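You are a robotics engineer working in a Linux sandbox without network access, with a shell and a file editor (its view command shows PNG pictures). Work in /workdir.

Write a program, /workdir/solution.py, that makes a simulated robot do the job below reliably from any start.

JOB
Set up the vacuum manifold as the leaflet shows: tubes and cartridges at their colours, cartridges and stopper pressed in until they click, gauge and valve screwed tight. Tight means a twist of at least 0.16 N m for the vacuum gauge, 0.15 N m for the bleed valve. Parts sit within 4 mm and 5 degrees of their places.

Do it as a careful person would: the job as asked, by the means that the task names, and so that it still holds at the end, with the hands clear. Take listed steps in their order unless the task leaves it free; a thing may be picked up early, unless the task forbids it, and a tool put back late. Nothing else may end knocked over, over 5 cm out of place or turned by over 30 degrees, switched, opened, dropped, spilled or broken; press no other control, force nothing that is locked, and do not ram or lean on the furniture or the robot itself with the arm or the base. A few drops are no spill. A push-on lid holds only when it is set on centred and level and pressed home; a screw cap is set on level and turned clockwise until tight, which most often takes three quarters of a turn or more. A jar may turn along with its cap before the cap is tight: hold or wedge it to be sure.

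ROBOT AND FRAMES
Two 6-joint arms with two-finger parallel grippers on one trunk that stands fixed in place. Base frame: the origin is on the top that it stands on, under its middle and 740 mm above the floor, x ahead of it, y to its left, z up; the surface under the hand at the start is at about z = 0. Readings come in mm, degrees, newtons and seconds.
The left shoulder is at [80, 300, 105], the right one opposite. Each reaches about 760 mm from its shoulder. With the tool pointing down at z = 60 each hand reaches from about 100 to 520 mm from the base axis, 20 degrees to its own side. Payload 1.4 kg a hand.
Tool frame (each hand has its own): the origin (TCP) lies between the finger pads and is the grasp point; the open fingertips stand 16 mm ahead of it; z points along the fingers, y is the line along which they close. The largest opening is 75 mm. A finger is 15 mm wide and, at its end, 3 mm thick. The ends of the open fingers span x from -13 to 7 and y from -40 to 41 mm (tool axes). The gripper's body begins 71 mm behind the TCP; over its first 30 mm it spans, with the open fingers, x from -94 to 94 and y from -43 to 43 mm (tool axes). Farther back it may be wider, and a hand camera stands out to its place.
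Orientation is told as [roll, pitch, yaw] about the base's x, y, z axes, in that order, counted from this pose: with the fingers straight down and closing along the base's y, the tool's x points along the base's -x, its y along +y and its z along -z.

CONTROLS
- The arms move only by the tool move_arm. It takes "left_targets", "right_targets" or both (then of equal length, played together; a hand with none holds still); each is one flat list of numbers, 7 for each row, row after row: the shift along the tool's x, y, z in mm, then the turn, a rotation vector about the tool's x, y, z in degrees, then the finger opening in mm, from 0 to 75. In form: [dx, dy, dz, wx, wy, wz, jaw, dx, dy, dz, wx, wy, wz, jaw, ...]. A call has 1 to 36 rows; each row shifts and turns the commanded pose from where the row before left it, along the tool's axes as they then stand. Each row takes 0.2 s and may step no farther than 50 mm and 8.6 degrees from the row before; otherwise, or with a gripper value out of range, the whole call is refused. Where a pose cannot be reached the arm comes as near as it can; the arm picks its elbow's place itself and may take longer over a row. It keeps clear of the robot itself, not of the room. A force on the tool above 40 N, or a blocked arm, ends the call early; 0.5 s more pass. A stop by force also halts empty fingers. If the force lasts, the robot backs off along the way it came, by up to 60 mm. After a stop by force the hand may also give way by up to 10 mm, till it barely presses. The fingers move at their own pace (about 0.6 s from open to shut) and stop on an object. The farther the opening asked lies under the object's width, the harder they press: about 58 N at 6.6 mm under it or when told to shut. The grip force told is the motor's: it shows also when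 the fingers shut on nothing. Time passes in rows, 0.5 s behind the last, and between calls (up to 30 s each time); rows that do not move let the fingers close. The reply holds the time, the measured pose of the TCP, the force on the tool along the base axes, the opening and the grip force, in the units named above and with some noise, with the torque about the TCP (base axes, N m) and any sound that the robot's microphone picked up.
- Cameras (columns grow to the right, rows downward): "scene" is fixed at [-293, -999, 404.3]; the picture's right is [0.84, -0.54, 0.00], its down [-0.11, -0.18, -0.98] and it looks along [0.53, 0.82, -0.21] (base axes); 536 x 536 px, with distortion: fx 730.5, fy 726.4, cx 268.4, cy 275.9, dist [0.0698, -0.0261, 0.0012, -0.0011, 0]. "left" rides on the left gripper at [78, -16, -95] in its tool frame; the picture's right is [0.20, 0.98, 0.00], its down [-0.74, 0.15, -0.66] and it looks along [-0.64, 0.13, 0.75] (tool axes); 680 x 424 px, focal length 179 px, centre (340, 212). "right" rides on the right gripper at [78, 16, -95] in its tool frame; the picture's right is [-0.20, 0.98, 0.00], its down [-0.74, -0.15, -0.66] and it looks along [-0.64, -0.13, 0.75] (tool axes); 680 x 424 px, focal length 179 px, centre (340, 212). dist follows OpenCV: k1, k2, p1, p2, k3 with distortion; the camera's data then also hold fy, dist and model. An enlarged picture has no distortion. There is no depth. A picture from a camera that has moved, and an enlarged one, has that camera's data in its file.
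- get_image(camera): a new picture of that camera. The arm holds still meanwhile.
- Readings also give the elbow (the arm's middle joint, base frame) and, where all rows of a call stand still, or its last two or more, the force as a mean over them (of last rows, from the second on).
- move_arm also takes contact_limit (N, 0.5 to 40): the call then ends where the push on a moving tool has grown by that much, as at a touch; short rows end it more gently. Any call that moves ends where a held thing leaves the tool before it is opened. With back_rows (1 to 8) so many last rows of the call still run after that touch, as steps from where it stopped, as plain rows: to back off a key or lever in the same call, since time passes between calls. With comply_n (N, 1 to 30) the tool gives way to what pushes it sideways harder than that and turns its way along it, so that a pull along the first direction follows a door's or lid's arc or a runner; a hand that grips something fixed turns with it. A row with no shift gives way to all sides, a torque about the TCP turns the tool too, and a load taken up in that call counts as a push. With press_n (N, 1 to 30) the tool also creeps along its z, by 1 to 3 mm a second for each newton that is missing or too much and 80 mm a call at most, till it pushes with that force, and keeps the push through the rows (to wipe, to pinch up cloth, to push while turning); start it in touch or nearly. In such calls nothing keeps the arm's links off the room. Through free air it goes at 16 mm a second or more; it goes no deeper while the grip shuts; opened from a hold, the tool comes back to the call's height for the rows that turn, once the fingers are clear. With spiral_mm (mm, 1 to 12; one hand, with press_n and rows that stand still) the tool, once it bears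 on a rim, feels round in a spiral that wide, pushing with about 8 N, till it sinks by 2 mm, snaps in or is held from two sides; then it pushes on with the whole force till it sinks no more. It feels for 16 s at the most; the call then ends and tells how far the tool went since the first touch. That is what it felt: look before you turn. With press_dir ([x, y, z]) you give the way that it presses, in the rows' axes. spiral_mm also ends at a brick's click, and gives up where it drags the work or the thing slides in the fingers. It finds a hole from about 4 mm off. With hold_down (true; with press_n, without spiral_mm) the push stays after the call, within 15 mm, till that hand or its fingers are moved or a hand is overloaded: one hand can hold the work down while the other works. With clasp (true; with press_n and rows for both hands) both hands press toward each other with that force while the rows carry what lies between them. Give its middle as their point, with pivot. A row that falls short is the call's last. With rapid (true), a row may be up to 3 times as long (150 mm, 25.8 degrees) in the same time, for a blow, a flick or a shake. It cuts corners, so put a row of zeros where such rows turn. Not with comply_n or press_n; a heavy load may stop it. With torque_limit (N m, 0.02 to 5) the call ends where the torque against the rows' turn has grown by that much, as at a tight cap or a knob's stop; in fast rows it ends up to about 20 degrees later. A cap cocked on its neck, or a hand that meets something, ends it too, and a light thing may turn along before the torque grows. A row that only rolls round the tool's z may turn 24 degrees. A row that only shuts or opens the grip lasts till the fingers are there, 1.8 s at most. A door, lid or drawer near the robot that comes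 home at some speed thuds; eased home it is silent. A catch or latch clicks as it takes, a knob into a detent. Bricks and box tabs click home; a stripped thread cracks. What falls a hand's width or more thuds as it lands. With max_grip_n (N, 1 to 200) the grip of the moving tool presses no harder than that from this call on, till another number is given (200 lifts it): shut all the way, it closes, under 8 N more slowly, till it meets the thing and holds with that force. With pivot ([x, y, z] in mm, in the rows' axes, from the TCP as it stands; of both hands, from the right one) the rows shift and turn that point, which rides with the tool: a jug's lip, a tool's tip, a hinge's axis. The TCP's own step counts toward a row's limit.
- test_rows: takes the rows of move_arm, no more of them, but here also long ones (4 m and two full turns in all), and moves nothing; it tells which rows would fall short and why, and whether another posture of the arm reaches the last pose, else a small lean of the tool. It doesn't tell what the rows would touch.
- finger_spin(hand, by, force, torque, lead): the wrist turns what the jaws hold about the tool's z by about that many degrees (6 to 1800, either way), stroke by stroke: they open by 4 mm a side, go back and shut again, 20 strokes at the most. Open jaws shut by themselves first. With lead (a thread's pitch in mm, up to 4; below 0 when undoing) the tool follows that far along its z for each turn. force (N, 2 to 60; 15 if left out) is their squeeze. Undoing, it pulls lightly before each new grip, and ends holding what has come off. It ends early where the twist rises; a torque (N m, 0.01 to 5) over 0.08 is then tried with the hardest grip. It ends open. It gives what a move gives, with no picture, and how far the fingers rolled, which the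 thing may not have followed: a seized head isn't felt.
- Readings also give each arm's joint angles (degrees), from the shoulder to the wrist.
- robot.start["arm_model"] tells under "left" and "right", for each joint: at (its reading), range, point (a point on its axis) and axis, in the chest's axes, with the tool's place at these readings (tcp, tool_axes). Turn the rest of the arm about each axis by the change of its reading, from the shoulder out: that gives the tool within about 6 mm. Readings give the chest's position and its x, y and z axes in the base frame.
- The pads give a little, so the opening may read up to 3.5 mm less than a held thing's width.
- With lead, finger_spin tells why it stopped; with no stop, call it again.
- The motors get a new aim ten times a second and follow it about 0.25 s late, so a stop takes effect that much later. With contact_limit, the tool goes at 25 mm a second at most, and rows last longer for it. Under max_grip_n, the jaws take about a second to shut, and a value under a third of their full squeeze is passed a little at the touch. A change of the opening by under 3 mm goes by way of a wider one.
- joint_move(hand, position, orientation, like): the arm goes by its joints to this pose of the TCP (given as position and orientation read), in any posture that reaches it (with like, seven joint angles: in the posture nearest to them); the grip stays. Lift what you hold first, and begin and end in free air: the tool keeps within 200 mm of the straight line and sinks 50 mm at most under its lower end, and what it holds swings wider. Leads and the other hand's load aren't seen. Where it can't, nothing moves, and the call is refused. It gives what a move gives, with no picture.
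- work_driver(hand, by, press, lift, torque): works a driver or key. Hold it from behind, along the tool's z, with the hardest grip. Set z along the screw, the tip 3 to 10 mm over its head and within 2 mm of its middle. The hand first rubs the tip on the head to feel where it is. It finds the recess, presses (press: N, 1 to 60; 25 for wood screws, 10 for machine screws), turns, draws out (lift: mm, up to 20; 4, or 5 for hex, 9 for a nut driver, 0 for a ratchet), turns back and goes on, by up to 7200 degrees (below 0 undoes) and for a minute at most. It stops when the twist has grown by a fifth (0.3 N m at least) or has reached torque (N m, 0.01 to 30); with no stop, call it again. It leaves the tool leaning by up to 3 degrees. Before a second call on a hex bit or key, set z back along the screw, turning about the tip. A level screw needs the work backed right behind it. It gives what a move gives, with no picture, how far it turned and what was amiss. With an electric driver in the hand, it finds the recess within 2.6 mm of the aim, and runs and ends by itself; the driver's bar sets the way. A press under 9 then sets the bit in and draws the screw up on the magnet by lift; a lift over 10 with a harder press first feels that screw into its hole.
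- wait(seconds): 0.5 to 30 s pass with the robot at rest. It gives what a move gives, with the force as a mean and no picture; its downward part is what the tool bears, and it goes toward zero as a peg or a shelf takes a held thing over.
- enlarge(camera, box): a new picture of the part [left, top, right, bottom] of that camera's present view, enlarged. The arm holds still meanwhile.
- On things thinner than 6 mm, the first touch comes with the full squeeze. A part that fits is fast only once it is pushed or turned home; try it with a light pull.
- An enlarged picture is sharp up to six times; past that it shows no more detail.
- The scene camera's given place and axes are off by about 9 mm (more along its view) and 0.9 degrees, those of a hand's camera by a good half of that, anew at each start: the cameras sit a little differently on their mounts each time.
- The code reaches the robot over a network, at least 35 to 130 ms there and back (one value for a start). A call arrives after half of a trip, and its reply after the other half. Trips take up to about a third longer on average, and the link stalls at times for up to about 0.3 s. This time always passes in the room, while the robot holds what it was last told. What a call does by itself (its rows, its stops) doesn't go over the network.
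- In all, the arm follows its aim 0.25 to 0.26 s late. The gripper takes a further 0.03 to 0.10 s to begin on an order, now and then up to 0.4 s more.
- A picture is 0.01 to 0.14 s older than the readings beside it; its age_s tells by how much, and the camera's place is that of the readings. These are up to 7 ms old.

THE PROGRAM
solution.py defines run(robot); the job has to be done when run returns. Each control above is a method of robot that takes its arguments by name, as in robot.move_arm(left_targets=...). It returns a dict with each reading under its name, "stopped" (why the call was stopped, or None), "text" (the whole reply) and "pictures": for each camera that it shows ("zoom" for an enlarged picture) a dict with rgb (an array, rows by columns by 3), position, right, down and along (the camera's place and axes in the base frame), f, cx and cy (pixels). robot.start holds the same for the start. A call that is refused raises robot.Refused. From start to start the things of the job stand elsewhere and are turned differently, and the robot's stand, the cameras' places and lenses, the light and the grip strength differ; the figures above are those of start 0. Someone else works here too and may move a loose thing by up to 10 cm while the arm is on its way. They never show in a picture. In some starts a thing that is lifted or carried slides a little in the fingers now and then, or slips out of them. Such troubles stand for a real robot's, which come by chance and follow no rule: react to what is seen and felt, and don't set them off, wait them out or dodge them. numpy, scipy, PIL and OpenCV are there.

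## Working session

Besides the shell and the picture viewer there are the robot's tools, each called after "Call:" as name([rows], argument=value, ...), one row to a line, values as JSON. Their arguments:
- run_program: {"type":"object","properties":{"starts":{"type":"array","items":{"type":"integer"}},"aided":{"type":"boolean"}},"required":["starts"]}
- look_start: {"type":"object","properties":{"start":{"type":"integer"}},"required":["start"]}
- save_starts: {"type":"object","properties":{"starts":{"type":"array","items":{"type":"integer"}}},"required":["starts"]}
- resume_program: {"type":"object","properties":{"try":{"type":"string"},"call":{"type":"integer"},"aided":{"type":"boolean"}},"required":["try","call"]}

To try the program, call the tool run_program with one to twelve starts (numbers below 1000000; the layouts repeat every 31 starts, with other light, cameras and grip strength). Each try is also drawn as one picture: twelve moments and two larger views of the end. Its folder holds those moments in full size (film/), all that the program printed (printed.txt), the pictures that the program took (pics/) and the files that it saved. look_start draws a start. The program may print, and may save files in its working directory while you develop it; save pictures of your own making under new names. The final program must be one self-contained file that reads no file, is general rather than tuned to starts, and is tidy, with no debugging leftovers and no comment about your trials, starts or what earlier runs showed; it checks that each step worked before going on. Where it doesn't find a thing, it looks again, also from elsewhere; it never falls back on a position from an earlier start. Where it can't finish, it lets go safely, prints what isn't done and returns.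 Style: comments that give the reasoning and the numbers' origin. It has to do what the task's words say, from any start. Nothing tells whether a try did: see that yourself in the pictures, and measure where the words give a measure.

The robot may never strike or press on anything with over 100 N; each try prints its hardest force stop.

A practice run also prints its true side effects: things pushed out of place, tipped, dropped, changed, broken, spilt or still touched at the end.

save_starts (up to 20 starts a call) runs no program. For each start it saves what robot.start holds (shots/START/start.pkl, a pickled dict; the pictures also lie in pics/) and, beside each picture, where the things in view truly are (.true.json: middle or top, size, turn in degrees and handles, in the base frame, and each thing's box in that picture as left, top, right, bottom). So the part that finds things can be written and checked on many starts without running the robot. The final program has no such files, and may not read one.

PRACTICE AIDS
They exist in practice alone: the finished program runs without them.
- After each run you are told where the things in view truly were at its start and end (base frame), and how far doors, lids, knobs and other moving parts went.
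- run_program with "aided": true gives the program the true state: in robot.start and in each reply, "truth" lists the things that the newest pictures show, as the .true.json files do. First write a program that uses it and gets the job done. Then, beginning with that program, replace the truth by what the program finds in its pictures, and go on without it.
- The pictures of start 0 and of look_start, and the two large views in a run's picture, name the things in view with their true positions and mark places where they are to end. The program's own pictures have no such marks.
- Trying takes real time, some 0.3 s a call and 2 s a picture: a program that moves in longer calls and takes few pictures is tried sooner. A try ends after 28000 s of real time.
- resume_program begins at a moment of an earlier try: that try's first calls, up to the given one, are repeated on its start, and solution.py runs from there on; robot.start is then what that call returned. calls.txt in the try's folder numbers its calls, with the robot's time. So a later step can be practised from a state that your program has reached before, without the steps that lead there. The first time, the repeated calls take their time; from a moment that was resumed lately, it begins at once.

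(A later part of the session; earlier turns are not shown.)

```bash
cd /workdir; cat src/j_job.py
```

```text
# ---------------------------------------------------------------------------------------------
# The job

STEPS = (("rack",), ("tube",), ("lid",), ("gauge", "valve"), ("stopcock", "stopper"), ("cartridge",))
PATIENCE = 20  # how often one thing may be taken up
# Squeeze (N) for the thin-walled parts; all else takes the full one.
SQUEEZE = {"tube": 35, "cartridge": 40}
# The pads slip at a twist of about squeeze times radius: with these, at 0.45 N m, so no thread is overloaded.
SCREW_SQUEEZE = {"valve": 37, "gauge": 24}
TIGHT = 0.27  # N m: the 0.16 that the job asks for, and 0.11 for the joints' friction in the reading
# Where a tip is tried, from where its hole shows: toward the camera, which is the less certain way, and across.
AIMS = [(0, 0), (0, 0), (1, 0), (-1, 0), (0, 0.8), (0, -0.8), (2, 0), (-2, 0)]
SLACK = 3.3  # degrees by which a lever may be askew: the job's 5, less twice the error of a picture
CLICKING = ("stopper", "cartridge")
# Heights (mm) and forces (N) with which they are pressed in. A cartridge rubs from the start and clicks at about 5 N.
PRESSES = [(4, 2), (1, 3), (-1, 4.5), (-1, 6.5), (-1, 9), (-1, 12), (-1, 15)]


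class Job:
    def __init__(self, robot):
        self.room, self.calibration = Room(), Calibration()
        self.arms = [Arm(robot, name, self.room, self.calibration) for name in ("left", "right")]
        self.arms[0].other, self.arms[1].other = self.arms[1], self.arms[0]
        self.finder = Finder(self.arms, self.room, self.calibration)
        self.goes, self.presses, self.twists = (collections.Counter() for _ in range(3))

    def prepare(self):
        """Draws the arms in, measures the cameras on their mounts and finds everything."""
        for arm in self.arms:
            arm.jaw = 75.0
            arm.travel(PARK)
            for change in (0, 25, -25):
                if change:
                    arm.travel(PARK + (0, 0, 0, -12, change, change))
                if arm.find_fingers():
                    break
        self.finder.find_all()
        for arm in self.arms:
            arm.choose_aside()

    # Where things belong

    def goals(self, thing):
        if thing.kind in ("rack", "lid"):  # the tank stands across the robot's view, its -y to the front
            tank, z = self.room.one("tank"), IN_TANK[thing.kind]
            return [Place(tank.pose @ slide(0, 0, z), tank, max(TANK_TOP - z, LID_LIP), final=True)]
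        # Where the fingers cannot go down into the tank, a tube slides the last bit through the rack.
        return [Place(slide(0, 0, up) @ pose, seat, depth - up, ANY_SPIN, up / 6, True)
                for seat, pose, depth in self.finder.sockets(thing.kind, thing.colour) if self.room.vacant(pose, thing)
                for up in ((1.5, 8, 16, 26) if thing.kind == "tube" else (0,))]

    def socket(self, thing):
        """The goal in which a part already stands, if any."""
        if thing.seat is not None and thing.seat.kind in ("rack", "lid"):
            return next((p for p in self.goals(thing) if norm(thing.pose[:3, 3] - p.pose[:3, 3]) < 8), None)
        return None

    def stopovers(self, thing):
        holes = [] if thing.kind in LANDMARKS else self.finder.holes(thing.kind)
        return stopovers(thing, self.room, holes, self.arms[0].random)

    def plan(self, thing):
        """The next carry of a thing: (arm, grip, tool pose, place). A lying cartridge always takes two."""
        socket, best = self.socket(thing), None
        for tries, enough in ((0, 12), (1, 22), (4, 0)):
            option = plan(self.arms, thing, [socket] if socket else self.goals(thing), lambda: self.stopovers(thing), tries)
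            best = option if best is None or option[0] < best[0] else best
            if best[0] < enough + 7 * (thing.kind == "cartridge") or thing.seat is not None or thing.kind in LANDMARKS:
                break
        if best[1] is None:
            thing.tried.append((0, GRIPS[thing.kind][0]))  # other things first: they may be in the way
            if len(thing.tried) > 2 and thing.kind not in LANDMARKS and not socket:  # it may have been mistaken
                raise Lost(thing, "cannot be taken where it seems to be", dropped=True)
            raise Trouble(f"no grip takes the {thing.name}")
        return best[1:]

    def askew(self, stopcock):
        """By how much a standing stopcock has to be turned for its lever to face the labels."""
        return wrap(heading(stopcock.seat.pose[:3, 0]) - heading(stopcock.pose[:3, 0]))

    # Taking and leaving

    def pick(self, arm, thing, grip, tool):
        """Takes hold of a thing."""
        arm.other.stand_aside()
        thing.tried.append((arm.side, grip))
        arm.jaw = grip.opening
        arm.travel(tool @ slide(-STANDOFF * grip.way))
        before, fresh, thing.fresh = thing.middle, thing.fresh, False
        if not self.finder.check(arm, thing) and not fresh:
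            raise Lost(thing, "does not show at its place")
        if norm(thing.middle - before) > 9:
            raise Trouble(f"the {thing.name} has moved")
        tools = resting(thing, thing.pose).poses() @ grip.tool
        tool = tools[distance(tools, tool)[1].argmin()]
        flipped = thing.kind == "stopcock" and (tool @ grip.pose)[:3, 1] @ thing.pose[:3, 1] < 0
        pose = tool @ grip.pose @ turn(Z, 180 * flipped)
        tool = slide(0, 0, max(0, 1.0 - arm.lowest(tool, grip.opening))) @ tool
        arm.creep([tool @ slide(-back * grip.way) for back in (30, 20, 12, 6)])
        miss = arm.step(tool)
        if miss[2] > 2 and arm.lowest(tool, grip.opening) < 6:  # the table is a little higher than it seemed
            tool, pose = slide(0, 0, miss[2] + 0.5) @ np.array([tool, pose])
            miss = arm.step(tool)
        for _ in range(2):
            if norm(miss) > 2.5:
                arm.make_up(tool)
                miss = arm.step(tool)
        if norm(miss) > 3.5:
            raise Trouble(f"something holds the {arm.name} hand back")
        # The pads centre the thing and turn it into line; along them it stays as the hand has met it.
        offset = log6(slide(-grip.point) @ inv(arm.tool) @ tool @ slide(grip.point)) * (1, 0, 1, 0, 1, 0)
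        arm.jaws(0, max_grip_n=SQUEEZE.get(thing.kind, 200 if grip.width else 30))
        say("   closed", arm.width, "of", grip.width, "grip", arm.squeeze)  #dbg
        if not (grip.width - 4.5 < arm.width < grip.width + 2 if grip.width else arm.width > 2.5):
            arm.jaws(grip.opening)
            raise Lost(thing, "was missed by the fingers")
        arm.held, arm.choice, arm.closed = thing, grip, min(arm.width, grip.width + 5)
        arm.grip = slide(grip.point) @ exp6(offset) @ slide(-grip.point) @ inv(tool) @ pose
        arm.grips, thing.pose = [arm.grip], arm.tool @ arm.grip

    def lift(self, arm):
        thing = arm.held
        start, touched = arm.tool, self.finder.touched(thing)
        depth, thing.seat, thing.depth, thing.landmark = thing.depth, None, 0.0, None
        arm.line(slide(0, 0, depth + LIFT) @ start, 10.0)
        for fixture in touched:
            if self.finder.came_along(arm, fixture):
                arm.line(start, 10.0)
                self.unwedge(arm, fixture)
                raise Lost(thing, f"was wedged on the {fixture.kind}", dropped=True)
        self.finder.check_grip(arm)

    def unwedge(self, arm, fixture):
        """Frees a lying part that clings to a fixture's edge: the fingertips press its head end down off it."""
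        thing, start = arm.held, arm.tool
        axes = rest_axes(thing.model, thing.pose)
        spot = put(axes, (0.4 * thing.model.length, -np.sign(put(inv(axes), fixture.pose[:3, 3])[1]), 7))
        arm.held = None
        arm.jaws(arm.choice.opening)
        arm.line(slide(0, 0, 25) @ start)
        arm.jaws(7)  # so far apart, the two tips sit on a round part without sliding off
        rolls = axes @ turn(X, np.arange(-30, 31, 3)) @ inv(axes) @ start
        level = rolls[abs(rolls[:, 2, 1]).argmin()]
        tool = slide(spot - put(level, (1, 0, 16))) @ level
        arm.line(slide(0, 0, 20) @ tool)
        arm.creep([slide(0, 0, height) @ tool for height in (14, 9, 5, 2)])
        for depth in (8, 16, 23, 29):  # the soft joints make about a newton of each mm
            if depth - arm.step(slide(0, 0, -depth) @ tool)[2] > 17 or arm.force[2] > 27:
                break
        arm.line(slide(0, 0, 25) @ tool)

    def bring(self, arm, place):
        """Takes the held thing to above a place. Returns the pose that it is to have there."""
        thing = arm.held
        costs = rate(arm, thing, place, [arm.choice.at(arm.grip)])[0]
        if not np.isfinite(costs.min()):
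            costs = rate(arm, thing, place, [arm.choice])[0]
        if thing.kind == "stopcock" and place.final:  # spares some turning afterwards
            costs += 1.5 * (place.spins != 0) + abs(wrap(place.spins)) / 60
        pose, seat = place.poses()[costs.argmin()], place.seat
        arm.travel(slide(0, 0, place.depth + LIFT) @ pose @ inv(arm.grip))
        self.finder.check_grip(arm)
        if seat is not None and seat.kind != "tank":
            relative = inv(seat.pose) @ pose
            self.finder.check_large(arm, seat, 6)
            pose = seat.pose @ relative
        return pose

    def leave(self, arm, thing, place, pose):
        """Lets go, draws the fingers back and makes sure that the thing stands or lies as it should."""
        arm.held = None
        arm.jaws(arm.choice.opening)
        arm.line(arm.tool @ slide(-STANDOFF * arm.choice.way))
        thing.seat, thing.depth, thing.tried = place.seat, place.depth, []
        if thing.kind in LANDMARKS:
            thing.pose = levelled(thing.pose, pose[2, 3])
        elif thing.kind == "tube" and place.final:
            thing.pose = self.goals(thing)[0].pose @ slide(0, 0, -1.5)
        elif place.seat is not None:
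            thing.pose = pose
        # What stays at its depth without a click through two full pressings had clicked before.
        thing.done = place.final and thing.kind != "stopcock" and (
            thing.kind not in CLICKING or arm.clicked or self.presses[thing.name] > 1)
        if place.seat is not None and place.seat.kind == "tank":
            return self.check_seating(arm, thing, pose)
        if not self.finder.check(arm, thing):
            raise Lost(thing, "does not show where it was left")
        say("   left", thing.name, thing.pose[:3, 3] - pose[:3, 3])  #dbg

    def check_seating(self, arm, thing, pose):
        """The rack or the lid is in if no corner is more than 3.5 mm too high: on the rim it would be 6 or more."""
        fit = self.finder.check_large(arm, thing)
        if not fit:
            raise Lost(thing, "does not show where it was left")
        offsets = put(inv(pose) @ fit.pose, corners((-100, -45, 0), (100, 45, 0)))
        say("   seating", offsets.mean(0), offsets[::2, 2])  #dbg
        thing.done = abs(offsets[:, 2]).max() < 3.5 and norm(offsets.mean(0)[:2]) < 6
        if thing.done:  # what follows needs both arms to be exact here
            self.finder.acquaint([thing], 560)
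        elif offsets[:, 2].min() < -3.5:
            thing.seat, thing.depth = None, 0.0
            raise Lost(self.room.one("tank"), "is not around the " + thing.name)

    # Putting in

    def lay(self, arm, pose):
        """Sets the held thing down on the table."""
        arm.creep([slide(0, 0, height) @ pose @ inv(arm.grip) for height in (10, 6)])
        for height in (3, 0.3):
            if arm.step(slide(0, 0, height) @ pose @ inv(arm.grip))[2] > 2:
                break

    def sink(self, arm, pose, top, bottom):
        """Lowers the held thing from one height above its pose to another. Returns whether nothing stopped it."""
        heights = [top - 4, top - 9] + list(np.arange(top - 16, bottom, -16))
        for height in [h for h in heights if h > bottom + 1] + [bottom]:
            lag = arm.step(slide(0, 0, height) @ pose @ inv(arm.grip))[2]
            if lag > 4.5: DEV["contact"](self, arm, pose)  #dbg
            if lag > 4.5 and not self.wiggle(arm, pose, height + lag):
                DEV["contact"](self, arm, pose)  #dbg
                return False
        return True

    def wiggle(self, arm, pose, height):
        """Circles and twists a thing that has caught on a rim, bearing lightly on it. Returns whether it went in."""
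        phase = np.linspace(0, 4 * np.pi, 21)
        radius = (4 if arm.held.kind == "tube" else 2.5) * np.sin(phase / 4)
        twist = np.sin(1.5 * phase) * (1 if arm.held.kind in LANDMARKS else 7)
        poses = slide(np.c_[radius * np.cos(phase), radius * np.sin(phase), 0 * phase + height - 1]) @ pose @ turn(Z, twist)
        arm.send(arm.braced(poses @ inv(arm.grip), 2.5))
        say("   wiggled", arm.held.pose[:3, 3] - pose[:3, 3] - height * Z)  #dbg
        return arm.held.pose[2, 3] - pose[2, 3] < height - 2.2

    def press_home(self, arm, pose):
        """Pushes ever harder, and no further than to the click. Returns whether the tip is in its socket.

        Once it is, it must not be drawn out again: a cartridge would take the stopcock along.
        """
        thing, above = arm.held, 0.0
        for height, force in PRESSES[thing.kind == "stopper":]:
            if arm.clicked:
                break
            above = height + arm.push(slide(0, 0, height) @ pose @ inv(arm.grip), force)[2]
            if not arm.clicked and (above < -5 or above > 5 and force >= 9):  # beside the socket, or on its rim
                return False
        self.presses[thing.name] += above < 1.5
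        print(f"the {thing.name} has", "clicked" if arm.clicked else "not clicked")
        arm.step(slide(0, 0, max(above, 0) * (not arm.clicked)) @ pose @ inv(arm.grip))
        return True

    def insert(self, arm, place, pose):
        """Puts the held part into a hole. Returns its pose there.

        A picture tells well where the tip is across the sight line, and poorly where along it. So the tip
        comes down along that line: then it meets the hole whatever its distance from the camera.
        """
        thing, kind = arm.held, arm.held.kind
        mouth = place.seat.pose[2, 3] + RACK_TOP - pose[2, 3] if place.seat.kind == "rack" else place.depth
        sight = (arm.tool @ arm.eye)[:3, 3] - thing.pose[:3, 3]
        toward = unit(sight * (1, 1, 0))
        slope = toward * min(norm(sight[:2]) / max(sight[2], 1), 0.6) * (kind != "tube") + Z
        catch = 2.8 if kind == "tube" else 1.4  # from so far off, a tip slides in by its own round end or chamfer
        clicks = place.final and kind in CLICKING
        bottom = 3 if clicks else 1.5 if place.final and kind in THREADS else 0  # a thread begins 3 mm up
        arm.clicked = False

        def tool_at(height, aim):
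            return slide(mouth * Z + height * slope) @ aim @ inv(arm.grip)

        seen = pose
        for k, (along, across) in enumerate(AIMS):
            if k or mouth < place.depth:
                arm.line(slide(0, 0, mouth + 17) @ seen @ inv(arm.grip), 10.0)
            arm.creep([tool_at(height, seen) for height in (12, 7.5)])
            seen = self.finder.take_aim(arm, place.seat, pose)
            aim = slide(catch * (along * toward + across * np.cross(Z, toward))) @ seen
            miss = arm.creep([tool_at(height, aim) for height in (4.5, 2)])
            if norm(miss[:2]) > 0.8 * catch:
                arm.creep([tool_at(1.3, aim)])
            arm.step(tool_at(-1, aim))
            if (kind == "cartridge" and clicks or self.sink(arm, aim, mouth, bottom)) and (
                    not clicks or self.press_home(arm, aim)):
                return seen
            say("   BLOCKED")  #dbg
        arm.line(slide(0, 0, place.depth + LIFT) @ pose @ inv(arm.grip), 10.0)
        raise Trouble(f"the {thing.name} does not go into its hole")

    def ease_in(self, arm, place, pose):
        """Brings the rack or the lid into the tank's mouth, which leaves it only a millimetre or two.

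        Its near corner dips in first, well inside; then it is drawn against both walls and levelled.
        """
        signs = np.sign(put(inv(pose), arm_base(arm.side))[:2])
        corner = np.r_[signs * (100, 41), 0]

        def tool_at(inward, depth, lean):
            tilt = turn(X, -signs[1] * 5 * lean, corner) @ turn(Y, signs[0] * 2 * lean, corner)
            return pose @ slide(*(-signs * inward), place.depth - depth) @ tilt @ inv(arm.grip)

        for inward in (5, 8, 3):
            arm.creep([tool_at(inward, depth, 1) for depth in (-10, -6, -2)])
            for args in ((inward, 3.5, 1), (-5, 3.5, 1), (-5, 4, 0.5), (-4, 4.5, 0)):
                arm.step(tool_at(*args))
            if arm.held.kind == "lid":
                if arm.step(tool_at(0, place.depth + 2, 0))[2] < 4:
                    return
            elif arm.step(tool_at(-2, 11, 0))[2] < 4.5 and self.sink(arm, pose, place.depth - 11, 0):
                return
            say("   BLOCKED")  #dbg
            arm.line(tool_at(0, -LIFT, 0), 10.0)
            self.finder.check_grip(arm)
        raise Lost(place.seat, f"does not take the {arm.held.name}")

    # Turning

    def screw(self, arm, pose):
        """Turns the held gauge or valve clockwise, stroke by stroke, until it is tight.

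        Within the arms' reach the fingers can hardly ever point straight down at the lid, so the wrist's
        own roll is of no use: the whole hand swings round the thread.
        """
        thing, bias = arm.held, arm.bias
        _, last, first = arcs(arm, thing, pose, [arm.choice.at(arm.grip)])[0]
        first, last, turned, start = max(first, 0), min(last, 0), 0, 0
        say("   arc", first, last)  #dbg
        if first - last < 25:
            raise Trouble(f"there is no room to turn the {thing.name}")
        while turned < 2200:  # twice the thread's three turns
            arm.held, arm.jaw, arm.bias = thing, 0.0, bias
            # The fingers take hold 2 mm up, and so bear on the thread with some 3 N; more if it does not take.
            height = 0 if turned < 1300 else -3
            stopped = arm.swing(pose, last, height, torque_limit=0.24, max_grip_n=SCREW_SQUEEZE[thing.kind])["stopped"]
            turned, start = turned + max(start - arm.spin(pose), 30), first
            say("   stroke", round(turned), "Tz", arm.torque[2], "F", arm.force, thing.pose[:3, 3] - pose[:3, 3], arm.width, arm.squeeze)  #dbg
            tight = False
            if stopped and arm.spin(pose) > last + 8:  # a stop takes the load off: the twist is built up again
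                arm.swing(pose, max(last, arm.spin(pose) - 15), height, still=3)
                tight = arm.torque[2] > TIGHT
                say("   confirm Tz", arm.torque[2])  #dbg
            if tight:
                print(f"the {thing.name} is tight at {arm.torque[2]:.2f} N m")
            arm.held, arm.jaw = None, min(75.0, arm.choice.opening + 5)
            arm.swing(pose, 0 if tight else first, 2)
            if tight:
                return
            if turned < 250:  # not yet held by its thread, it must not be pushed askew
                arm.creep([slide(0, 0, 2) @ pose @ turn(Z, first) @ inv(arm.grip)] * 2)
        thing.pose, thing.seat, thing.depth = pose, self.room.one("lid"), 10.0
        raise Lost(thing, "does not get tight")

    def twist_grip(self, stopcock):
        """How best to turn a standing stopcock: (arm, grip, least and greatest angle)."""
        wanted = self.askew(stopcock)
        options = [(cost + abs(wanted - np.clip(wanted, least, most)) / 12 + 2 * ((arm.side, grip) in stopcock.tried),
                    arm, grip, least, most) for arm in self.arms
                   for grip, (cost, least, most) in zip(TWIST_GRIPS, arcs(arm, stopcock, stopcock.pose, TWIST_GRIPS))]
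        best = min(options, key=lambda option: option[0])
        say("twist", round(wanted), best[1].name, best[2].slant, best[2].width, *best[3:], round(best[0], 1))  #dbg
        if not np.isfinite(best[0]):
            raise Trouble("no grip turns the stopcock")
        return best[1:]

    def face_front(self, stopcock):
        """Turns a stopcock as far toward the front as one stroke goes: by its cartridge, if that covers it."""
        thing = next((t for t in self.room.of_kind("cartridge")
                      if t.done and norm(t.pose[:2, 3] - stopcock.pose[:2, 3]) < 8), stopcock)
        if thing is stopcock:
            arm, grip, least, most = self.twist_grip(stopcock)
            tool = thing.pose @ grip.tool
        else:
            (arm, grip, tool, _), least, most = self.plan(thing), -10, 10
            self.twists[stopcock] += 1
        place = self.socket(thing)
        self.pick(arm, thing, grip, tool)
        pose = levelled(thing.pose, thing.pose[2, 3])
        angle = np.clip(self.askew(stopcock), least - 3, most + 3)
        arm.swing(pose, angle, 0)
        if abs(angle - arm.spin(pose)) > 0.8:
            arm.swing(pose, 2 * angle - arm.spin(pose), 0)
        arm.clicked, angle = thing.done, arm.spin(pose)
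        self.leave(arm, thing, place, pose @ turn(Z, angle))
        if thing is not stopcock:
            stopcock.pose = stopcock.pose @ turn(Z, angle)
            if not self.finder.look_again(stopcock):
                raise Lost(stopcock, "does not show under its cartridge")

    # The whole

    def deliver(self, arm, place):
        """Takes the held thing to a place and leaves it there."""
        thing, pose = arm.held, self.bring(arm, place)
        if place.seat is None:
            self.lay(arm, pose)
        elif place.seat.kind == "tank":
            self.ease_in(arm, place, pose)
        else:
            pose = self.insert(arm, place, pose)
        if place.final and thing.kind in THREADS:
            self.screw(arm, pose)
        self.leave(arm, thing, place, pose)

    def advance(self, thing):
        """Takes a thing one step nearer to being done."""
        socket = self.socket(thing)
        if socket and thing.kind in ("tube", "stopcock"):
            thing.done = thing.kind == "tube" or abs(self.askew(thing)) < 2.2 or self.twists[thing] > 2
            say("   askew", round(self.askew(thing), 1))  #dbg
            return thing.done or self.face_front(thing)
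        arm, grip, tool, place = self.plan(thing)
        self.pick(arm, thing, grip, tool)
        if socket and place.final:  # it only has to be made fast
            pose = socket.pose @ turn(Z, arm.spin(socket.pose))
            if thing.kind in THREADS:
                self.screw(arm, pose)
            else:
                arm.clicked = False
                if not self.press_home(arm, pose):
                    arm.line(arm.tool)
            return self.leave(arm, thing, place, pose)
        self.lift(arm)
        self.deliver(arm, place)

    def put_down(self, arm):
        """Leaves the held thing at the handiest free place."""
        thing, grip = arm.held, arm.choice.at(arm.grip)
        if thing.seat is not None:  # it has not been lifted
            return self.leave(arm, thing, Place(thing.pose, thing.seat, thing.depth), thing.pose)
        if arm.clearance(arm.tool[None], arm.width, arm.load)[0] < 8:
            arm.line(slide(0, 0, 25) @ arm.tool, 10.0)
        places = sorted(self.stopovers(thing), key=lambda place: rate(arm, thing, place, [grip], False).min())
        for place in places[:40]:
            if np.isfinite(rate(arm, thing, place, [grip]).min()):
                tried = thing.tried
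                self.deliver(arm, place)
                thing.tried = tried
                return
        self.let_down(arm, [place for place in places if place.seat is None])

    def let_down(self, arm, places, count=1500):
        """The last resort: holds the thing in any attitude, as low over the bare table as can be, and lets go."""
        thing, r = arm.held, arm.random.uniform(-1, 1, (3, count))
        middle = put(arm.grip, put(inv(thing.pose), thing.middle))
        tools = turn(Z, 180 * r[0]) @ turn(X, 30 * r[1]) @ turn(Y, 75 * r[2]) @ TOOL_DOWN
        spots = np.array([place.pose[:3, 3] for place in places] or [thing.middle])
        tools[:, :3, 3] = arm.random.choice(spots, count) - tools[:, :3, :3] @ middle
        tools[:, 2, 3] += 4 - arm.lowest(tools, arm.choice.opening, arm.load)
        tools = tools[margin(inverse(arm.side, stages(tools, 0)[:3])).min(0) > 3]
        tools = tools[np.argsort(put(tools, middle)[:, 2])][:100]
        for tool in tools[arm.clearance(tools, arm.choice.opening, arm.load) > 6][:1] if len(tools) else ():
            arm.travel(slide(0, 0, LIFT) @ tool)
            arm.line(tool)
            return self.leave(arm, thing, Place(thing.pose), thing.pose)
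        raise Trouble(f"there is no place to put the {thing.name} down")

    def recover(self, trouble):
        """Frees the hands and finds again what was lost."""
        for _ in range(4):
            say("TROUBLE", trouble)  #dbg
            print("trying anew:", trouble)
            try:
                for arm in self.arms:
                    if arm.crowded:
                        arm.other.choose_aside()
                        arm.other.stand_aside()
                    if arm.held is not None:
                        self.put_down(arm)
                    else:
                        arm.retreat()
                if isinstance(trouble, Lost):
                    self.finder.refind(trouble.thing, trouble.dropped)
                return
            except Trouble as further:
                trouble = further if isinstance(further, Lost) or not isinstance(trouble, Lost) else trouble
        raise trouble

    def complete(self, kinds, searches=1):
        """Does one step of the leaflet: first what is begun, then what stands upright, last what gave trouble."""
        while True:
            things = [t for t in self.room.things if t.kind in kinds and not t.done]
            if not things:
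                break
            thing = min(things, key=lambda t: (not self.socket(t), len(t.tried), t.seat is None))
            self.goes[thing.name] += 1 / (5 if thing.kind == "stopcock" else 1)
            if self.goes[thing.name] > PATIENCE:
                raise Trouble(f"the {thing.name} does not get into its place")
            DEV["cap"](self)  #dbg
            try:
                self.advance(thing)
            except Trouble as trouble:
                if DEV["skip"](self, thing, trouble): continue  #dbg
                self.recover(trouble)
            DEV["mark"](self, thing)  #dbg
        if any(kind in kinds for kind, _ in self.finder.missing()):
            if not searches:
                raise Trouble("a part was not found")
            self.finder.find_all()  # what hid it may be gone by now
            self.complete(kinds, searches - 1)

    def review(self, kinds, slack):
        """Looks at the parts on the lid once more: a neighbour may have been bumped. A lever may be askew by slack."""
        lid = self.room.one("lid")
        arm = self.finder.nearest_arm(lid.middle)
        with contextlib.suppress(Trouble):
            arm.other.stand_aside()
            self.finder.look_at(arm, put(lid.pose, corners((-100, -30, LID_TOP), (100, 30, 110))), 240, along=unit(X - Z))
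        for thing in [t for t in self.room.things if t.seat is lid and t.kind in kinds]:
            if not self.finder.check(arm, thing):
                self.recover(Lost(thing, "does not show at its place"))
            elif thing.kind == "stopcock" and abs(self.askew(thing)) > slack and self.finder.look_again(thing):
                thing.done = abs(self.askew(thing)) <= slack
            say("REVIEW", thing.name, put(inv(lid.pose), thing.pose[:3, 3]), angle_between(thing.pose[:3, 2], Z).round(1), round(self.askew(thing), 1) if thing.kind == "stopcock" and thing.seat else "")  #dbg

    def undone(self):
        """Names of all that is not done."""
        return ([t.name for t in self.room.things if not t.done and any(t.kind in kinds for kinds in STEPS)]
                + [" ".join(filter(None, key[::-1])) + " (not found)" for key in self.finder.missing()]
                + [kind + " (not found)" for kind in ("tank", "rack", "lid") if self.room.one(kind) is None])

    def assemble(self):
        if not all(map(self.room.one, ("tank", "rack", "lid"))):
            raise Trouble("the manifold was not found")
        for _ in range(3):
            for kinds in STEPS:
                if "cartridge" in kinds:  # under them the levers are hard to get at
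                    self.review(("stopcock",), SLACK - 0.5)
                    self.complete(("stopcock",))
                self.complete(kinds)
            self.review(sum(STEPS[3:], ()), SLACK)
            if not self.undone():
                return

    def withdraw(self):
        """Leaves both hands empty and away from the work."""
        for arm in self.arms:
            try:
                if arm.held is not None:
                    self.put_down(arm)
                arm.retreat()
                arm.travel(arm.aside)
            except Trouble as trouble:
                print("while withdrawing:", trouble)


def run(robot):
    job = Job(robot)
    try:
        job.prepare()
        job.assemble()
    except (Trouble, robot.Refused) as trouble:
        print("stopped:", trouble)
    job.withdraw()
    print("not done: " + ", ".join(job.undone()) if job.undone() else "the manifold is set up")
```

Call:
save_starts(starts=[21,22,23,24,26])

```text
shots/21: start.pkl, pics/000_scene.true.json, pics/000_right.true.json, pics/000_left.true.json
shots/22: start.pkl, pics/000_scene.true.json, pics/000_right.true.json, pics/000_left.true.json
shots/23: start.pkl, pics/000_scene.true.json, pics/000_right.true.json, pics/000_left.true.json
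shots/24: start.pkl, pics/000_scene.true.json, pics/000_right.true.json, pics/000_left.true.json
shots/26: start.pkl, pics/000_scene.true.json, pics/000_right.true.json, pics/000_left.true.json
```

```bash
cd /workdir; cat src/c_parts.py; cat src/h_plan.py
```

```text
# ---------------------------------------------------------------------------------------------
# The things of the job. All sizes were measured on the parts, from enlarged pictures.
# Large things have their origin under their middle, x along their length and the labels at -y.
# Slim parts have it at the tip that goes in first, with z up their axis.

PORTS = vec(-85, -51, -17, 17, 51, 85)  # x of the lid's ports; the rack's holes lie under the first five
PORT_Y = -19.0
TANK_TOP = 120.0
IN_TANK = {"rack": 7.5, "lid": 115.0}  # the heights of their undersides there
LID_LIP, LID_TOP = 6.0, 18.0
RACK_TOP, RACK_FLOOR = 61.5, 3.0
BLOCK_TOP, STAND_TOP, STAND_FLOOR = 24.0, 36.0, 4.0
STAND_HOLES = vec(-88, -44, 0, 44, 88)
SOCKET = 41.0  # how far a cartridge's tip is above that of the stopcock in which it sits
THREADS = {"gauge": (-76, 24), "valve": (76, 24)}  # in the lid
POCKETS = {"gauge": (-45, 24.3), "valve": (45, 24.3)}  # in the block
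LEVER = np.array([(0, -9.3, z) for z in (23.5, 36, 37.5, 39, 40.5)])  # points on a stopcock's lever


def rack_model():
    m = Model(2.5)
    m.box((-100, -41, RACK_TOP - 2.5), (100, 41, RACK_TOP))
    m.box((-97, -41, 16), (97, 41, 18.5), edges=False)
    for lo, hi in ((-100, -97), (97, 100)):
        m.box((lo, -41, 0), (hi, 41, RACK_TOP - 2.5), edges=False)
    for x, y in itertools.product((-100, 100), (-41, 41)):
        m.line((x, y, 0), (x, y, RACK_TOP), 3)
    m.cone(RACK_TOP, 104.4, 8.65, rims=(1, 1), place=slide(0, 14, 0))
    m.marks = [((x, -34.25, RACK_TOP), colour) for x, colour in zip(PORTS, COLOURS)]
    for x in PORTS[:5]:
        m.ring(slide(x, PORT_Y, 0), RACK_TOP, 8.6)
        m.rectangle(x, -34.25, RACK_TOP, 21.3, 8.4)
    m.bulk = [(slide(0, 0, RACK_TOP / 2), vec(100, 41, RACK_TOP / 2), 0.0), m.bulk[-1]]
    return m


def lid_model():
    m = Model(3.0)
    m.box((-114, -54, LID_LIP), (114, 54, LID_TOP))
    m.box((-25.3, 8.5, LID_TOP), (25.3, 21.5, 43), edges=False)
    m.gap = 1.6
    for x, y, radius in [(x, PORT_Y, 3.3) for x in PORTS] + [(*THREADS["gauge"], 5.25), (*THREADS["valve"], 4.2)]:
        m.ring(slide(x, y, 0), LID_TOP, radius)
    m.gap = 2.2
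    m.marks = [((x, -45.1, LID_TOP), colour) for x, colour in zip(PORTS, COLOURS)]
    for x in PORTS[:5]:
        m.rectangle(x, -45.1, LID_TOP, 21.5, 9.3)
    return m


def tank_model():
    """Of the clear tank only the outer contour shows reliably, and that faintly. Its corners are round."""
    m = Model(3.0, faint=1.0)
    for z in (0, TANK_TOP):
        m.rectangle(0, 0, z, 222, 102, trim=10)
    for x, y in itertools.product((-104, 104), (-44, 44)):
        m.cone(0, TANK_TOP, 7, rims=(0, 0), place=slide(x, y, 0), opaque=False)
    m.contour, m.bulk = [hull(np.vstack(m.pieces))], []
    for s in (1, -1):
        m.box((-111, s * 47.5 - 3.5, 0), (111, s * 47.5 + 3.5, TANK_TOP), edges=False, opaque=False)
        m.box((s * 107.5 - 3.5, -51, 0), (s * 107.5 + 3.5, 51, TANK_TOP), edges=False, opaque=False)
    return m


def block_model():
    """The flat block in which gauge and valve come."""
    m = Model(3.0)
    m.box((-118, -48, 0), (118, 48, BLOCK_TOP))
    m.gap = 1.2
    m.marks = [((x, -28, BLOCK_TOP), "black") for x in range(-100, 101, 40)]
    for (x, y, z), _ in m.marks:
        m.ring(slide(x, y, 0), z, 3.5)
    return m


def stand_model():
    """The stand with the tubes in its back row and cartridges in its front row."""
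    m = Model(3.0)
    m.box((-108, -44, 0), (108, 44, STAND_TOP))
    m.gap = 1.8
    for x, y in itertools.product(STAND_HOLES, (-24, 24)):
        m.ring(slide(x, y, 0), STAND_TOP, 8.3)
    m.marks = [((x, 24, 89), None) for x in STAND_HOLES]  # the tubes' bands, in any order
    return m


def slim(m, length, rests, patch, small=(0.004, 0.012)):
    """rests: the ways in which the part lies, as (tip height, tilt, roll).

    patch: paint, z and area (mm2) of the patch by which it is first spotted.
    """
    m.length, m.patch, m.small = length, patch, small
    m.rests = [slide(0, 0, z) @ turn(Y, tilt) @ turn(Z, roll) for z, tilt, roll in rests]
    return m


def tube_model(colour):
    m = Model(1.2)
    m.cone(0, 8, 4, 8, rims=(0, 0), opaque=False)
    m.cones, m.bowls = [], [(vec(0, 0, 8), 8)]
    m.cone(8, 75.2, 8, rims=(0, 0), opaque=False)
    m.cone(75.2, 95.2, 8.05, paint=colour)
    m.cone(95.2, 99.7, 8, rims=(0, 1), opaque=False)
    return slim(m, 100, [(8, 90, 0)], (colour, 85, 320), (0.002, 0.01))


def cartridge_model(colour):
    m = Model(1.0)
    m.cone(0, 1.5, 1.5, 2.1, rims=(1, 0))
    m.cone(1.5, 8, 2.1, rims=(0, 0))
    m.cone(8, 11, 4.8, 7.75, rims=(1, 0))
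    m.cone(11, 28, 7.75, rims=(0, 0), paint="white")
    m.cone(28, 48, 7.75, rims=(0, 0))
    m.cone(48, 70, 7.85, paint=colour)
    m.cone(70, 74, 7.75, rims=(0, 0))
    m.cone(74, 76, 10.4, rims=(1, 1))
    return slim(m, 76, [(7.3, 87.6, 0)], (colour, 59, 340))


def stopcock_model():
    """The lever is on the -y end of the cross barrel."""
    m = Model(0.9)
    m.cone(0, 4.7, 1.7, 3.2, rims=(1, 0))
    m.cone(4.7, 19, 3.2, rims=(0, 1), paint="white")
    m.cone(19, 48, 6.52, rims=(1, 0), paint="white")
    m.cone(48, 49, 6.52, 5.5, rims=(0, 1))
    m.gap = 0.5
    m.ring(EYE, 49, 2.3)  # the dark socket shows best of all
    m.gap = 0.9
    m.cone(-11, 11, 4.5, place=slide(0, 0, 30) @ turn(X, -90))
    m.box((-1.3, -11, 22.5), (1.3, -7.2, 42), edges=False)
    m.spots(LEVER, (0, 0, 0), "orange", 1)
    return slim(m, 49, [(6.5, 90, roll) for roll in (-10, 10, 170, 190)], ("white", 30, 480), (0.005, 0.007))


def stopper_model():
    m = Model(0.9, layer="dark")
    m.cone(0, 4.7, 1.7, 3.2, rims=(1, 0))
    m.cone(4.7, 19, 3.2, rims=(0, 0), paint="black")
    m.cone(19, 40, 7.4, paint="black")
    m.spots(corners((-4, -4, 40), (4, 4, 40)), Z, "black", 1)
    return slim(m, 40, [(7.4, 90, 0)], ("black", 26, 460), (0.0, 0.03))


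def valve_model():
    m = Model(1.0, layer="brass")
    m.cone(0, 1.8, 3.0, 3.9, rims=(1, 0))
    m.cone(1.8, 10, 3.9, rims=(0, 0))
    m.cone(10, 24, 7.0, rims=(1, 0), paint="yellow")
    m.cone(24, 41, 12.8, paint="yellow")
    m.cone(41, 54, 4.2, rims=(0, 0), paint="yellow")
    m.cone(54, 60, 4.5, 3.5, rims=(0, 1))
    m.spots(corners((-7, -7, 41), (7, 7, 41)), Z, "yellow", 3)
    return slim(m, 60, [(12.9, 90, 0), (0, 0, 0)], ("yellow", 32, 800), (0.008, 0.015))


def gauge_model():
    m = Model(1.0)
    m.cone(0, 1, 3.8, 4.8, rims=(1, 0))
    m.cone(1, 10, 4.8, rims=(0, 0))
    m.cone(10, 29.9, 7.7, rims=(0, 0))
    m.cone(29.9, 32, 18.9, 21)
    m.cone(32, 51.7, 21, rims=(0, 0), paint="black")
    m.ring(EYE, 51.7, 18.95)  # the white dial
    m.spots(put(turn(Z, np.arange(0, 360, 30)), (11, 0, 51.7)), Z, "white", 2)
    m.spots(put(turn(Z, np.arange(0, 360, 30)), (16, 0, 29.9)), -Z, "black", 6)  # its side mirrors the table
    return slim(m, 52, [(21, 90, 0), (52.5, 180, 0), (3.8, 62.4, 0), (0, 0, 0)], ("black", 42, 1200), (0.0, 0.012))


def finger_model(side):
    """Outline of the fully open fingers, in the frame of the nominal camera."""
    m, back = Model(0.8), inv(nominal_camera(side))
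    for s in (1, -1):
        inner = [(5, 0, 16.5), (-4, 0, 16.5)], [(-8.5, 0, 13), (-19.4, 0, 0), (-26.7, 0, -11), (-34.8, 0, -22)]
        outer = [(7, 2.5, 12), (6.8, 6.55, -10)], [(7.6, 8.3, -17), (8.1, 17.4, -40)]
        tip = [(6.3, 0.2, 15.5), (6.3, 2.2, 15.5)]
        for chain in (*inner, *outer, tip):
            m.gap = 0.25 if chain is tip else 0.8
            ends = put(back, [(x, s * (37.5 + y), z) for x, y, z in chain])
            for a, b in zip(ends, ends[1:]):
                m.line(a, b, 0.3)
    return m


# A finger is a wedge: at each z it reaches from x = 7 back to the given x, with the given thickness.
FINGER = [(16, -5, 2.7), (-5, -24, 6), (-14, -32, 7.5), (-22, -42, 11), (-30, -62, 15), (-38, -96, 19), (-56, -96, 22)]
PALM = (-96, -43, -100), (8, 43, -55)


def hand_pieces(opening):
    """Corners of the convex pieces that the gripper is made of, in the tool frame."""
    pieces = [np.array([(x, s * (opening / 2 + y), z) for z, back, thick in FINGER[a:b]
                        for x in (7, back) for y in (0, thick)], float)
              for s in (1, -1) for a, b in ((0, 3), (2, 5), (4, 7))]
    return pieces + [corners(*PALM), corners((-75, -30, -200), (-13, 30, -100))]
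# ---------------------------------------------------------------------------------------------
# Choosing grips, and places to set a thing down where no single grip serves both ends

STANDOFF = 40.0  # the fingers come and go along their own axis from so far
LIFT = 14.0  # a thing is lifted so far clear of where it rested
ANY_SPIN = np.arange(0, 360, 10)


class Grip:
    """A way to hold a thing: its pose in the tool frame.

    The fingers close on the point at; slant is the angle between them and the thing's downward
    axis, positive with its tip on the camera's side. The point lies ahead of the TCP by ahead or,
    for a thing that lies on the table, so that the fingertips pass its axis by bite.
    """

    makeshift = False  # the thing may sit anyhow in the fingers: it can only be laid down again

    def __init__(self, at, width, slant, cost, spin=0, ahead=None, bite=None, gap=4.5):
        if bite is not None:
            sine, cosine = abs(math.sin(math.radians(slant))), abs(math.cos(math.radians(slant)))
            ahead = (16 * sine + 6 * cosine - bite) / sine
        self.point, self.lying = vec(1, 0, ahead), bite is not None
        self.pose = slide(self.point) @ turn(Y, slant + 180) @ turn(Z, spin) @ slide(-vec(*at))
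        self.width, self.opening, self.slant, self.cost = width, min(75.0, width + 2 * gap), slant, cost
        self.tool, self.way = inv(self.pose), Z  # the tool as the thing has it, and along what the fingers come and go

    def at(self, pose):
        """The same grip with the thing at a measured pose."""
        grip = copy.copy(self)
        grip.pose = pose
        return grip


class Grab(Grip):
    """A makeshift hold on a thing in a tight spot, only good for taking it to an open place.

    The fingers straddle it at any angle; as they close, they turn it into line with the pads.
    """

    makeshift = True

    def __init__(self, rest, tool, centre, opening, way, endwise):
        super().__init__((0, 0, 0), 0, 0, 0, ahead=12)
        self.opening, self.way, self.tool = opening, way, inv(rest) @ tool
        axis = rest[:3, 2]
        swing = EYE if endwise else turn(Z, wrap(2 * (heading(tool[:3, 1]) + 90 - heading(axis))) / 2, centre)
        self.pose = inv(tool) @ slide(0, 0, -1) @ swing @ rest


def grips_for(kind):
    """Steep grips cost least, since with them the camera looks down on the work."""
    def standing(z, width, slants, ahead=6, cost=0.0, spin=0):
        return [Grip((0, 0, z), width, a, cost + abs(a) / 40, spin, ahead) for a in slants]

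    def lying(z, width, height):
        return [Grip((0, 0, z), width, a, 1.0, bite=min(height - 1.8, 10))
                for a in (62, 68, 75, 83, 92, 103, 115, 127, 138, -42, -50, -60, -70, -80, -92, -105, -117)]

    steep = np.arange(-30, 53, 7.5)
    if kind == "rack":
        return [Grip((0, 14, 90), 17.3, a, abs(a) / 40, spin, ahead=4, gap=8)
                for a in (-15, 0, 10, 20, 30, 40, 50) for spin in range(0, 360, 15)]
    if kind == "lid":  # across its fin or, less firmly, by the fin's ends
        return [Grip((0, 15, 31 + 2 * (a > 53)), 50.6 if spin % 180 else 13, a, abs(a) / 40 + (spin % 180 > 0), spin,
                     ahead=11 if a > 53 else 6, gap=9) for a in (*steep, 56, 58, 60) for spin in (0, 90, 180, 270)]
    if kind == "tube":
        return standing(90, 15.8, steep, 8) + lying(84, 15.8, 8)
    if kind == "cartridge":  # by its flange, or by the barrel with the fingers clear of the flange
        return standing(75, 20.8, steep, 8) + lying(38, 15.5, 8.5)
    if kind == "stopcock":  # by the ends of its cross barrel
        return standing(33, 22, steep, 8) + lying(30, 22, 6.5)
    if kind == "stopper":
        return standing(32, 14.8, steep, 8) + lying(30, 14.8, 7.4)
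    if kind == "valve":
        return standing(34, 25.8, steep) + lying(33.5, 25.8, 12.9)
    return standing(42, 42, steep) + lying(42, 42, 21) + standing(42, 42, range(128, 233, 13), 9, -3)


GRIPS = {kind: grips_for(kind) for kind in ("rack", "lid", "tube", "cartridge", "stopcock", "stopper", "valve", "gauge")}
# To turn a standing stopcock: by the ends of its cross barrel, or across its body.
TWIST_GRIPS = [Grip((0, 0, z), width, a, abs(a) / 40, spin + half, ahead=8) for z, width, spin in ((33, 22, 0), (38, 13, 90))
               for half in (0, 180) for a in (-15, 0, 10, 20, 30, 40, 50)]


class Place:
    """Where a thing rests or could rest: in a seat, so deep. It may as well be spun about its axis by any of spins."""

    def __init__(self, pose, seat=None, depth=0.0, spins=(0,), cost=0.0, final=False):
        self.pose, self.seat, self.depth, self.spins = pose, seat, depth, np.array(spins)
        self.cost, self.final = cost, final

    def poses(self):
        return self.pose @ turn(Z, self.spins)


def resting(thing, pose, seat=None, depth=0.0, cost=0.0):
    """The place with the spins that make no difference to a grip. A stopcock rolls into line between the pads."""
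    spins = {"rack": (0,), "lid": (0,), "stopcock": (0, 180)}.get(thing.kind, ANY_SPIN)
    if abs(pose[2, 2]) < 0.9:  # counted from straight above
        pose = pose @ turn(Z, heading(pose[2, :2]))
        spins = np.add.outer((0, 180), (0, -8, 8, -16, 16, -25, 25)).ravel() if abs(pose[2, 2]) < 0.3 else ANY_SPIN
    return Place(pose, seat, depth, spins, cost)


def stages(tools, depth, ways=Z):
    """The poses that the hand goes through at a place: at it, drawn back, lifted."""
    return np.stack([tools, tools @ slide(-STANDOFF * ways), slide(0, 0, depth + LIFT) @ tools,
                     tools @ slide(-STANDOFF / 2 * ways), slide(0, 0, (depth + LIFT) / 2) @ tools])


def rate(arm, thing, place, grips, careful=True):
    """Cost of each grip at a place, with each spin; infinite where the arm cannot take it."""
    tools = place.poses() @ inv(np.array([g.pose for g in grips]))[:, None]
    ways = np.broadcast_to(np.array([g.way for g in grips])[:, None], tools.shape[:2] + (3,))
    costs = np.full(tools.shape[:2], np.inf)
    allowed = (tools[..., 2, 2] < 0.1) & np.array([[place.seat is None or not g.makeshift] for g in grips])
    if allowed.any():
        spare = margin(inverse(arm.side, stages(tools[allowed], place.depth, ways[allowed])[:3 if careful else 1])).min(0)
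        costs[allowed] = np.where(spare > 3, np.maximum(16 - spare, 0) / 8, np.inf) + 4 * tools[allowed][:, 2, 1] ** 2
    for opening in {g.opening for g in grips} if careful else ():
        some = np.isfinite(costs) & (vec(*[g.opening for g in grips]) == opening)[:, None]
        costs[some] += np.where(arm.lowest(tools[some], opening) > 0.3, 0, np.inf)
        some &= np.isfinite(costs)
        if some.any():
            gaps = arm.clearance(stages(tools[some], place.depth, ways[some]).reshape(-1, 4, 4), opening,
                                 ignore=(thing,), alone=True).reshape(5, -1).min(0)
            costs[some] += np.where(gaps > 1.2, np.maximum(8 - gaps, 0) ** 2 / 12, np.inf)
    # Held at a flat angle over a hole, a thing would have the camera below the hole's rim.
    slants = vec(*[g.slant for g in grips])
    flat = np.interp(slants, (-95, -62, 55, 62, 68, 75), (14, 0, 0, 3, 8, 25))
    extra = vec(*[g.cost / 2 for g in grips]) + flat * (place.seat is not None and place.seat.kind != "tank")
    if place.final and thing.kind in ("cartridge", "gauge", "valve"):  # the wrist gives way to a push from the side
        extra += np.clip(abs(slants) - 38, 0, 30) / 4 + 5 * (vec(*[g.lying for g in grips]) > 0)
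    if place.final and thing.kind == "stopper":  # at about -45 the camera sees it end-on, which hides its tilt
        extra += 7 * (abs(slants + 45) < 10)
    if place.final and thing.kind in THREADS:  # long strokes save time
        extra += 24 / np.maximum(np.isfinite(costs).sum(1), 1) - 2
    return costs + place.cost + extra[:, None]


def rate_grabs(arm, thing, r):
    """Rates ways to get a slim thing between the fingers, each given by a column of eight numbers in -1..1.

    Returns their costs, above 25 where a limit is broken, and a function that makes the grab of a column.
    """
    rest, length, skin = resting(thing, thing.pose).pose, thing.model.length, shell(thing.model, 3)
    tools = turn(Z, 180 * r[0]) @ turn(X, 40 * r[1]) @ turn(Y, 66 * r[2]) @ TOOL_DOWN
    stations = length / 2 + (length / 2 - 3) * r[3]
    centres = put(rest, np.outer(stations, Z))
    tools[:, :3, 3] = centres - tools[:, :3, :3] @ (1, 0, 12)
    across = tools[:, :3, 1]
    down = unit(across * across[:, 2:] - Z)  # in the plane of the pads
    zs, backs, _ = np.array(FINGER[::-1], float).T

    def bites():
        """How far the fingertips reach down past the thing's axis."""
        return ((put(tools, [(7, 0, 16), (-5, 0, 16)]) - centres[:, None]) * down[:, None]).sum(-1).max(1)

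    tools = slide(down * (6.5 + 4 * r[4] - bites())[:, None]) @ tools
    for _ in range(2):  # as wide as what lies between the pads, as deep as the table allows
        x, y, z = np.moveaxis(put(inv(tools) @ rest, skin), -1, 0)
        inside = (z < 18) & (x < 9) & (x > np.interp(z, zs, backs) - 2)
        lo, hi = np.where(inside, y, 99).min(1), np.where(inside, y, -99).max(1)
        openings, aside = np.clip(2 * np.ceil((hi - lo) / 2 + 3 + 2 * r[5]), 4, 76), 3.5 * r[7] * abs(r[7])
        tools = tools @ slide(np.outer((lo + hi) / 2 + aside, Y))
        for opening in np.unique(openings):
            some = openings == opening
            rise = np.maximum(0.6 - arm.lowest(tools[some], opening), 0)
            tools[some] = slide(down[some] * (rise / down[some, 2])[:, None]) @ tools[some]
    # A fingertip that comes down on the thing's flank, by 2 mm at most, pushes it away from a wall.
    play = (openings - hi + lo) / 2 - abs(aside)
    # A thing slides into line if both pads meet its sides; it can also be taken by its two ends.
    skew = np.degrees(np.arcsin(np.minimum(abs(across @ rest[:3, 2]), 0.999)))
    short = (7 + 6 * np.sin(np.radians(skew))) / np.cos(np.radians(skew)) - np.minimum(stations, length - stations)
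    sidewise, endwise = (skew / 35) ** 2 + np.maximum(short, 0) / 3, 2 + ((90 - skew) / 10) ** 2
    costs = (np.minimum(sidewise, endwise) + np.maximum(4.5 - bites(), 0) ** 2 / 2 + 4 * across[:, 2] ** 2
             + np.maximum(4.5 - play, 0) ** 2 / 7)
    # Fingers that point along the thing could not lay it down.
    costs += np.maximum(np.degrees(np.arcsin(abs(tools[:, :3, 2] @ rest[:3, 2]) * 0.999)) - 40, 0) ** 2 / 60
    ways = unit(Z + np.clip(1 + 3 * r[6], 0, 3)[:, None] ** 2 * (down[:, None] @ tools[:, :3, :3])[:, 0])
    poses = stages(tools, 0, ways)
    spare = margin(inverse(arm.side, poses[:3])).min(0)
    costs += np.clip(12 - spare, 0, 12) / 6
    broken = np.maximum([(1.5 - spare) / 2, 2 - bites(), -2 - play, lo - hi, openings - 75], 0).sum(0)
    hopeful = (costs < 20) & (broken < 3)
    for opening in np.unique(openings[hopeful]):
        some = hopeful & (openings == opening)
        gaps = arm.clearance(poses[:, some].reshape(-1, 4, 4), opening, ignore=(thing,), alone=True).reshape(5, -1)
        costs[some] += (np.clip(7 - gaps, 0, 8) ** 2).mean(0) / 8
        broken[some] += np.maximum(vec(-0.5, 3, 2, 0, 0)[:, None] - gaps, 0).max(0)
    costs += 25 * (broken > 0) + 2 * broken + 100 * ~hopeful
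    return costs, lambda k: Grab(rest, tools[k], centres[k], openings[k], ways[k], endwise[k] < sidewise[k])


def grabs(arm, thing):
    """The best grabs, from random ones that are varied less and less: [(cost, grab)]."""
    r = arm.random.uniform(-1, 1, (8, 3000))
    for spread in (0.25, 0.15, 0.08, 0.04, 0):
        costs, make = rate_grabs(arm, thing, r)
        best = np.argsort(costs)[:20]
        if not spread or costs.min() > 125:
            return [(costs[k], make(k)) for k in best[::4] if costs[k] < 25]
        r = np.repeat(r[:, best], 20, 1)
        r += arm.random.normal(size=r.shape) * spread * vec(0.3, 1, 0.6, 1, 2, 2, 2, 2)[:, None] * (np.arange(400) % 20 > 0)
        r[1:] = np.clip(r[1:], -1, 1)


def arcs(arm, thing, pose, grips):
    """For each grip on a standing thing: its cost, and the least and the greatest angle to which it can turn it."""
    costs = rate(arm, thing, Place(pose, thing.seat, -LIFT, np.arange(-180, 181, 5)), grips)
    back, forth = (5 * np.cumprod(np.isfinite(half), 1).sum(1) - 5 for half in (costs[:, 36::-1], costs[:, 36:]))
    return list(zip(costs[:, 36], -back, forth))


def stopovers(thing, room, holes, random):
    """Free holes, and places on the bare table with room around them."""
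    places = [resting(thing, pose, seat, depth) for seat, pose, depth in holes if room.vacant(pose, thing)]
    rests = [EYE] if thing.kind in LANDMARKS else [slide(-thing.model.length / 2, 0, 0) @ thing.model.rests[0]]
    spots = np.c_[random.uniform((150, -450), (520, 850), (2500, 2)), np.zeros(2500)]
    spots[:800] = (thing.pose[:3, 3] + random.normal(size=(800, 3)) * 40) * (1, 1, 0)
    spots = spots[norm(np.maximum(abs(spots) - (60, 100, 0), 0), axis=1) > 110]  # close to the trunk the arms are cramped
    poses = slide(spots) @ turn(Z, random.uniform(0, 360, len(spots))) @ rests[0]
    points = shell(thing.model)
    points = points[put(rests[0], points)[:, 2] < 25][::2]
    world = (put(poses, points) * (1, 1, 0) + 9 * Z).reshape(-1, 3)
    gaps = room.distance(world, np.zeros(len(world)), (thing,), TRUNK + FEET, table=False).reshape(len(poses), -1).min(1)
    roomy = np.flatnonzero(gaps > (9 if thing.kind in LANDMARKS else 22))
    # A round part may roll once it is laid down, so a hole is better for it.
    return places + [resting(thing, poses[k], cost=1.5 + max(0, 20 - gaps[k]) / 10 + 3 * (thing.kind == "tube"))
                     for k in random.permutation(roomy)[:200]]


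def plan(arms, thing, goals, find_stopovers, tries=0):
    """The cheapest chain of carries to one of the goals, with so many tries to find a grab as a first one.

    Returns (cost, arm, grip, tool pose, next place).
    """
    places = [resting(thing, thing.pose, thing.seat, thing.depth)] + goals
    makeshifts = [sorted((g for _ in range(tries) for g in grabs(arm, thing)), key=lambda g: g[0])[:8] for arm in arms]
    options = [(arm, grip) for arm, found in zip(arms, makeshifts) for grip in GRIPS[thing.kind] + [g for _, g in found]]

    def rated(place, careful):
        return np.concatenate([rate(arm, thing, place, [g for a, g in options if a is arm], careful) for arm in arms])

    tables = [rated(place, True) for place in places]
    for k, (arm, grip) in enumerate(options):
        if grip.makeshift:
            tables[0][k] = 3 + next(cost for found in makeshifts for cost, grab in found if grab is grip)
        # What went wrong is better not done the same way again.
        tables[0][k] += 2.5 * sum(arm.side == side and grip.width == tried.width and abs(grip.slant - tried.slant) < 12
                                  for side, tried in thing.tried)
    costs, checked = np.array([t.min(1) for t in tables]), set(range(len(places)))
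    ends = slice(1, len(places))
    if (costs[0] + costs[ends]).min() > 6.5 and np.isfinite(costs[0]).any():
        places += find_stopovers()
        costs = np.array([*costs, *(rated(place, False).min(1) for place in places[len(costs):])])
    while True:
        # Backward from the goals: what the rest costs with each grip in hand, then from each place.
        rest, nexts = np.full(len(places), np.inf), []
        rest[ends] = 0
        for _ in range(3):
            onward = (costs + rest[:, None]).min(0)
            grip = (costs + onward).argmin(1)
            nexts.insert(0, (grip, (costs + rest[:, None]).argmin(0)[grip]))
            total = (costs + onward).min(1)
            rest = total + 3.0  # each further carry is a further chance to fail
            rest[ends] = 0
        if not np.isfinite(total[0]):
            return np.inf, None, None, None, None
        chain = [0]
        for _, place in nexts:
            if not 0 < chain[-1] < ends.stop:
                chain.append(place[chain[-1]])
        if set(chain) <= checked:
            break
        for k in set(chain) - checked:
            costs[k] = rated(places[k], True).min(1)
            checked.add(k)
    first = nexts[0][0][0]
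    arm, grip = options[first]
    tool = places[0].poses()[tables[0][first].argmin()] @ grip.tool
    say("plan", thing.name, round(total[0], 1), "hops", len(chain) - 1, arm.name, "slant", grip.slant, "w", grip.width, grip.opening, "first", round(costs[0][first], 1))  #dbg
    DEV["cost"] = total[0], costs[0][first], len(chain) - 1  #dbg
    return total[0], arm, grip, tool, places[chain[1]]
```

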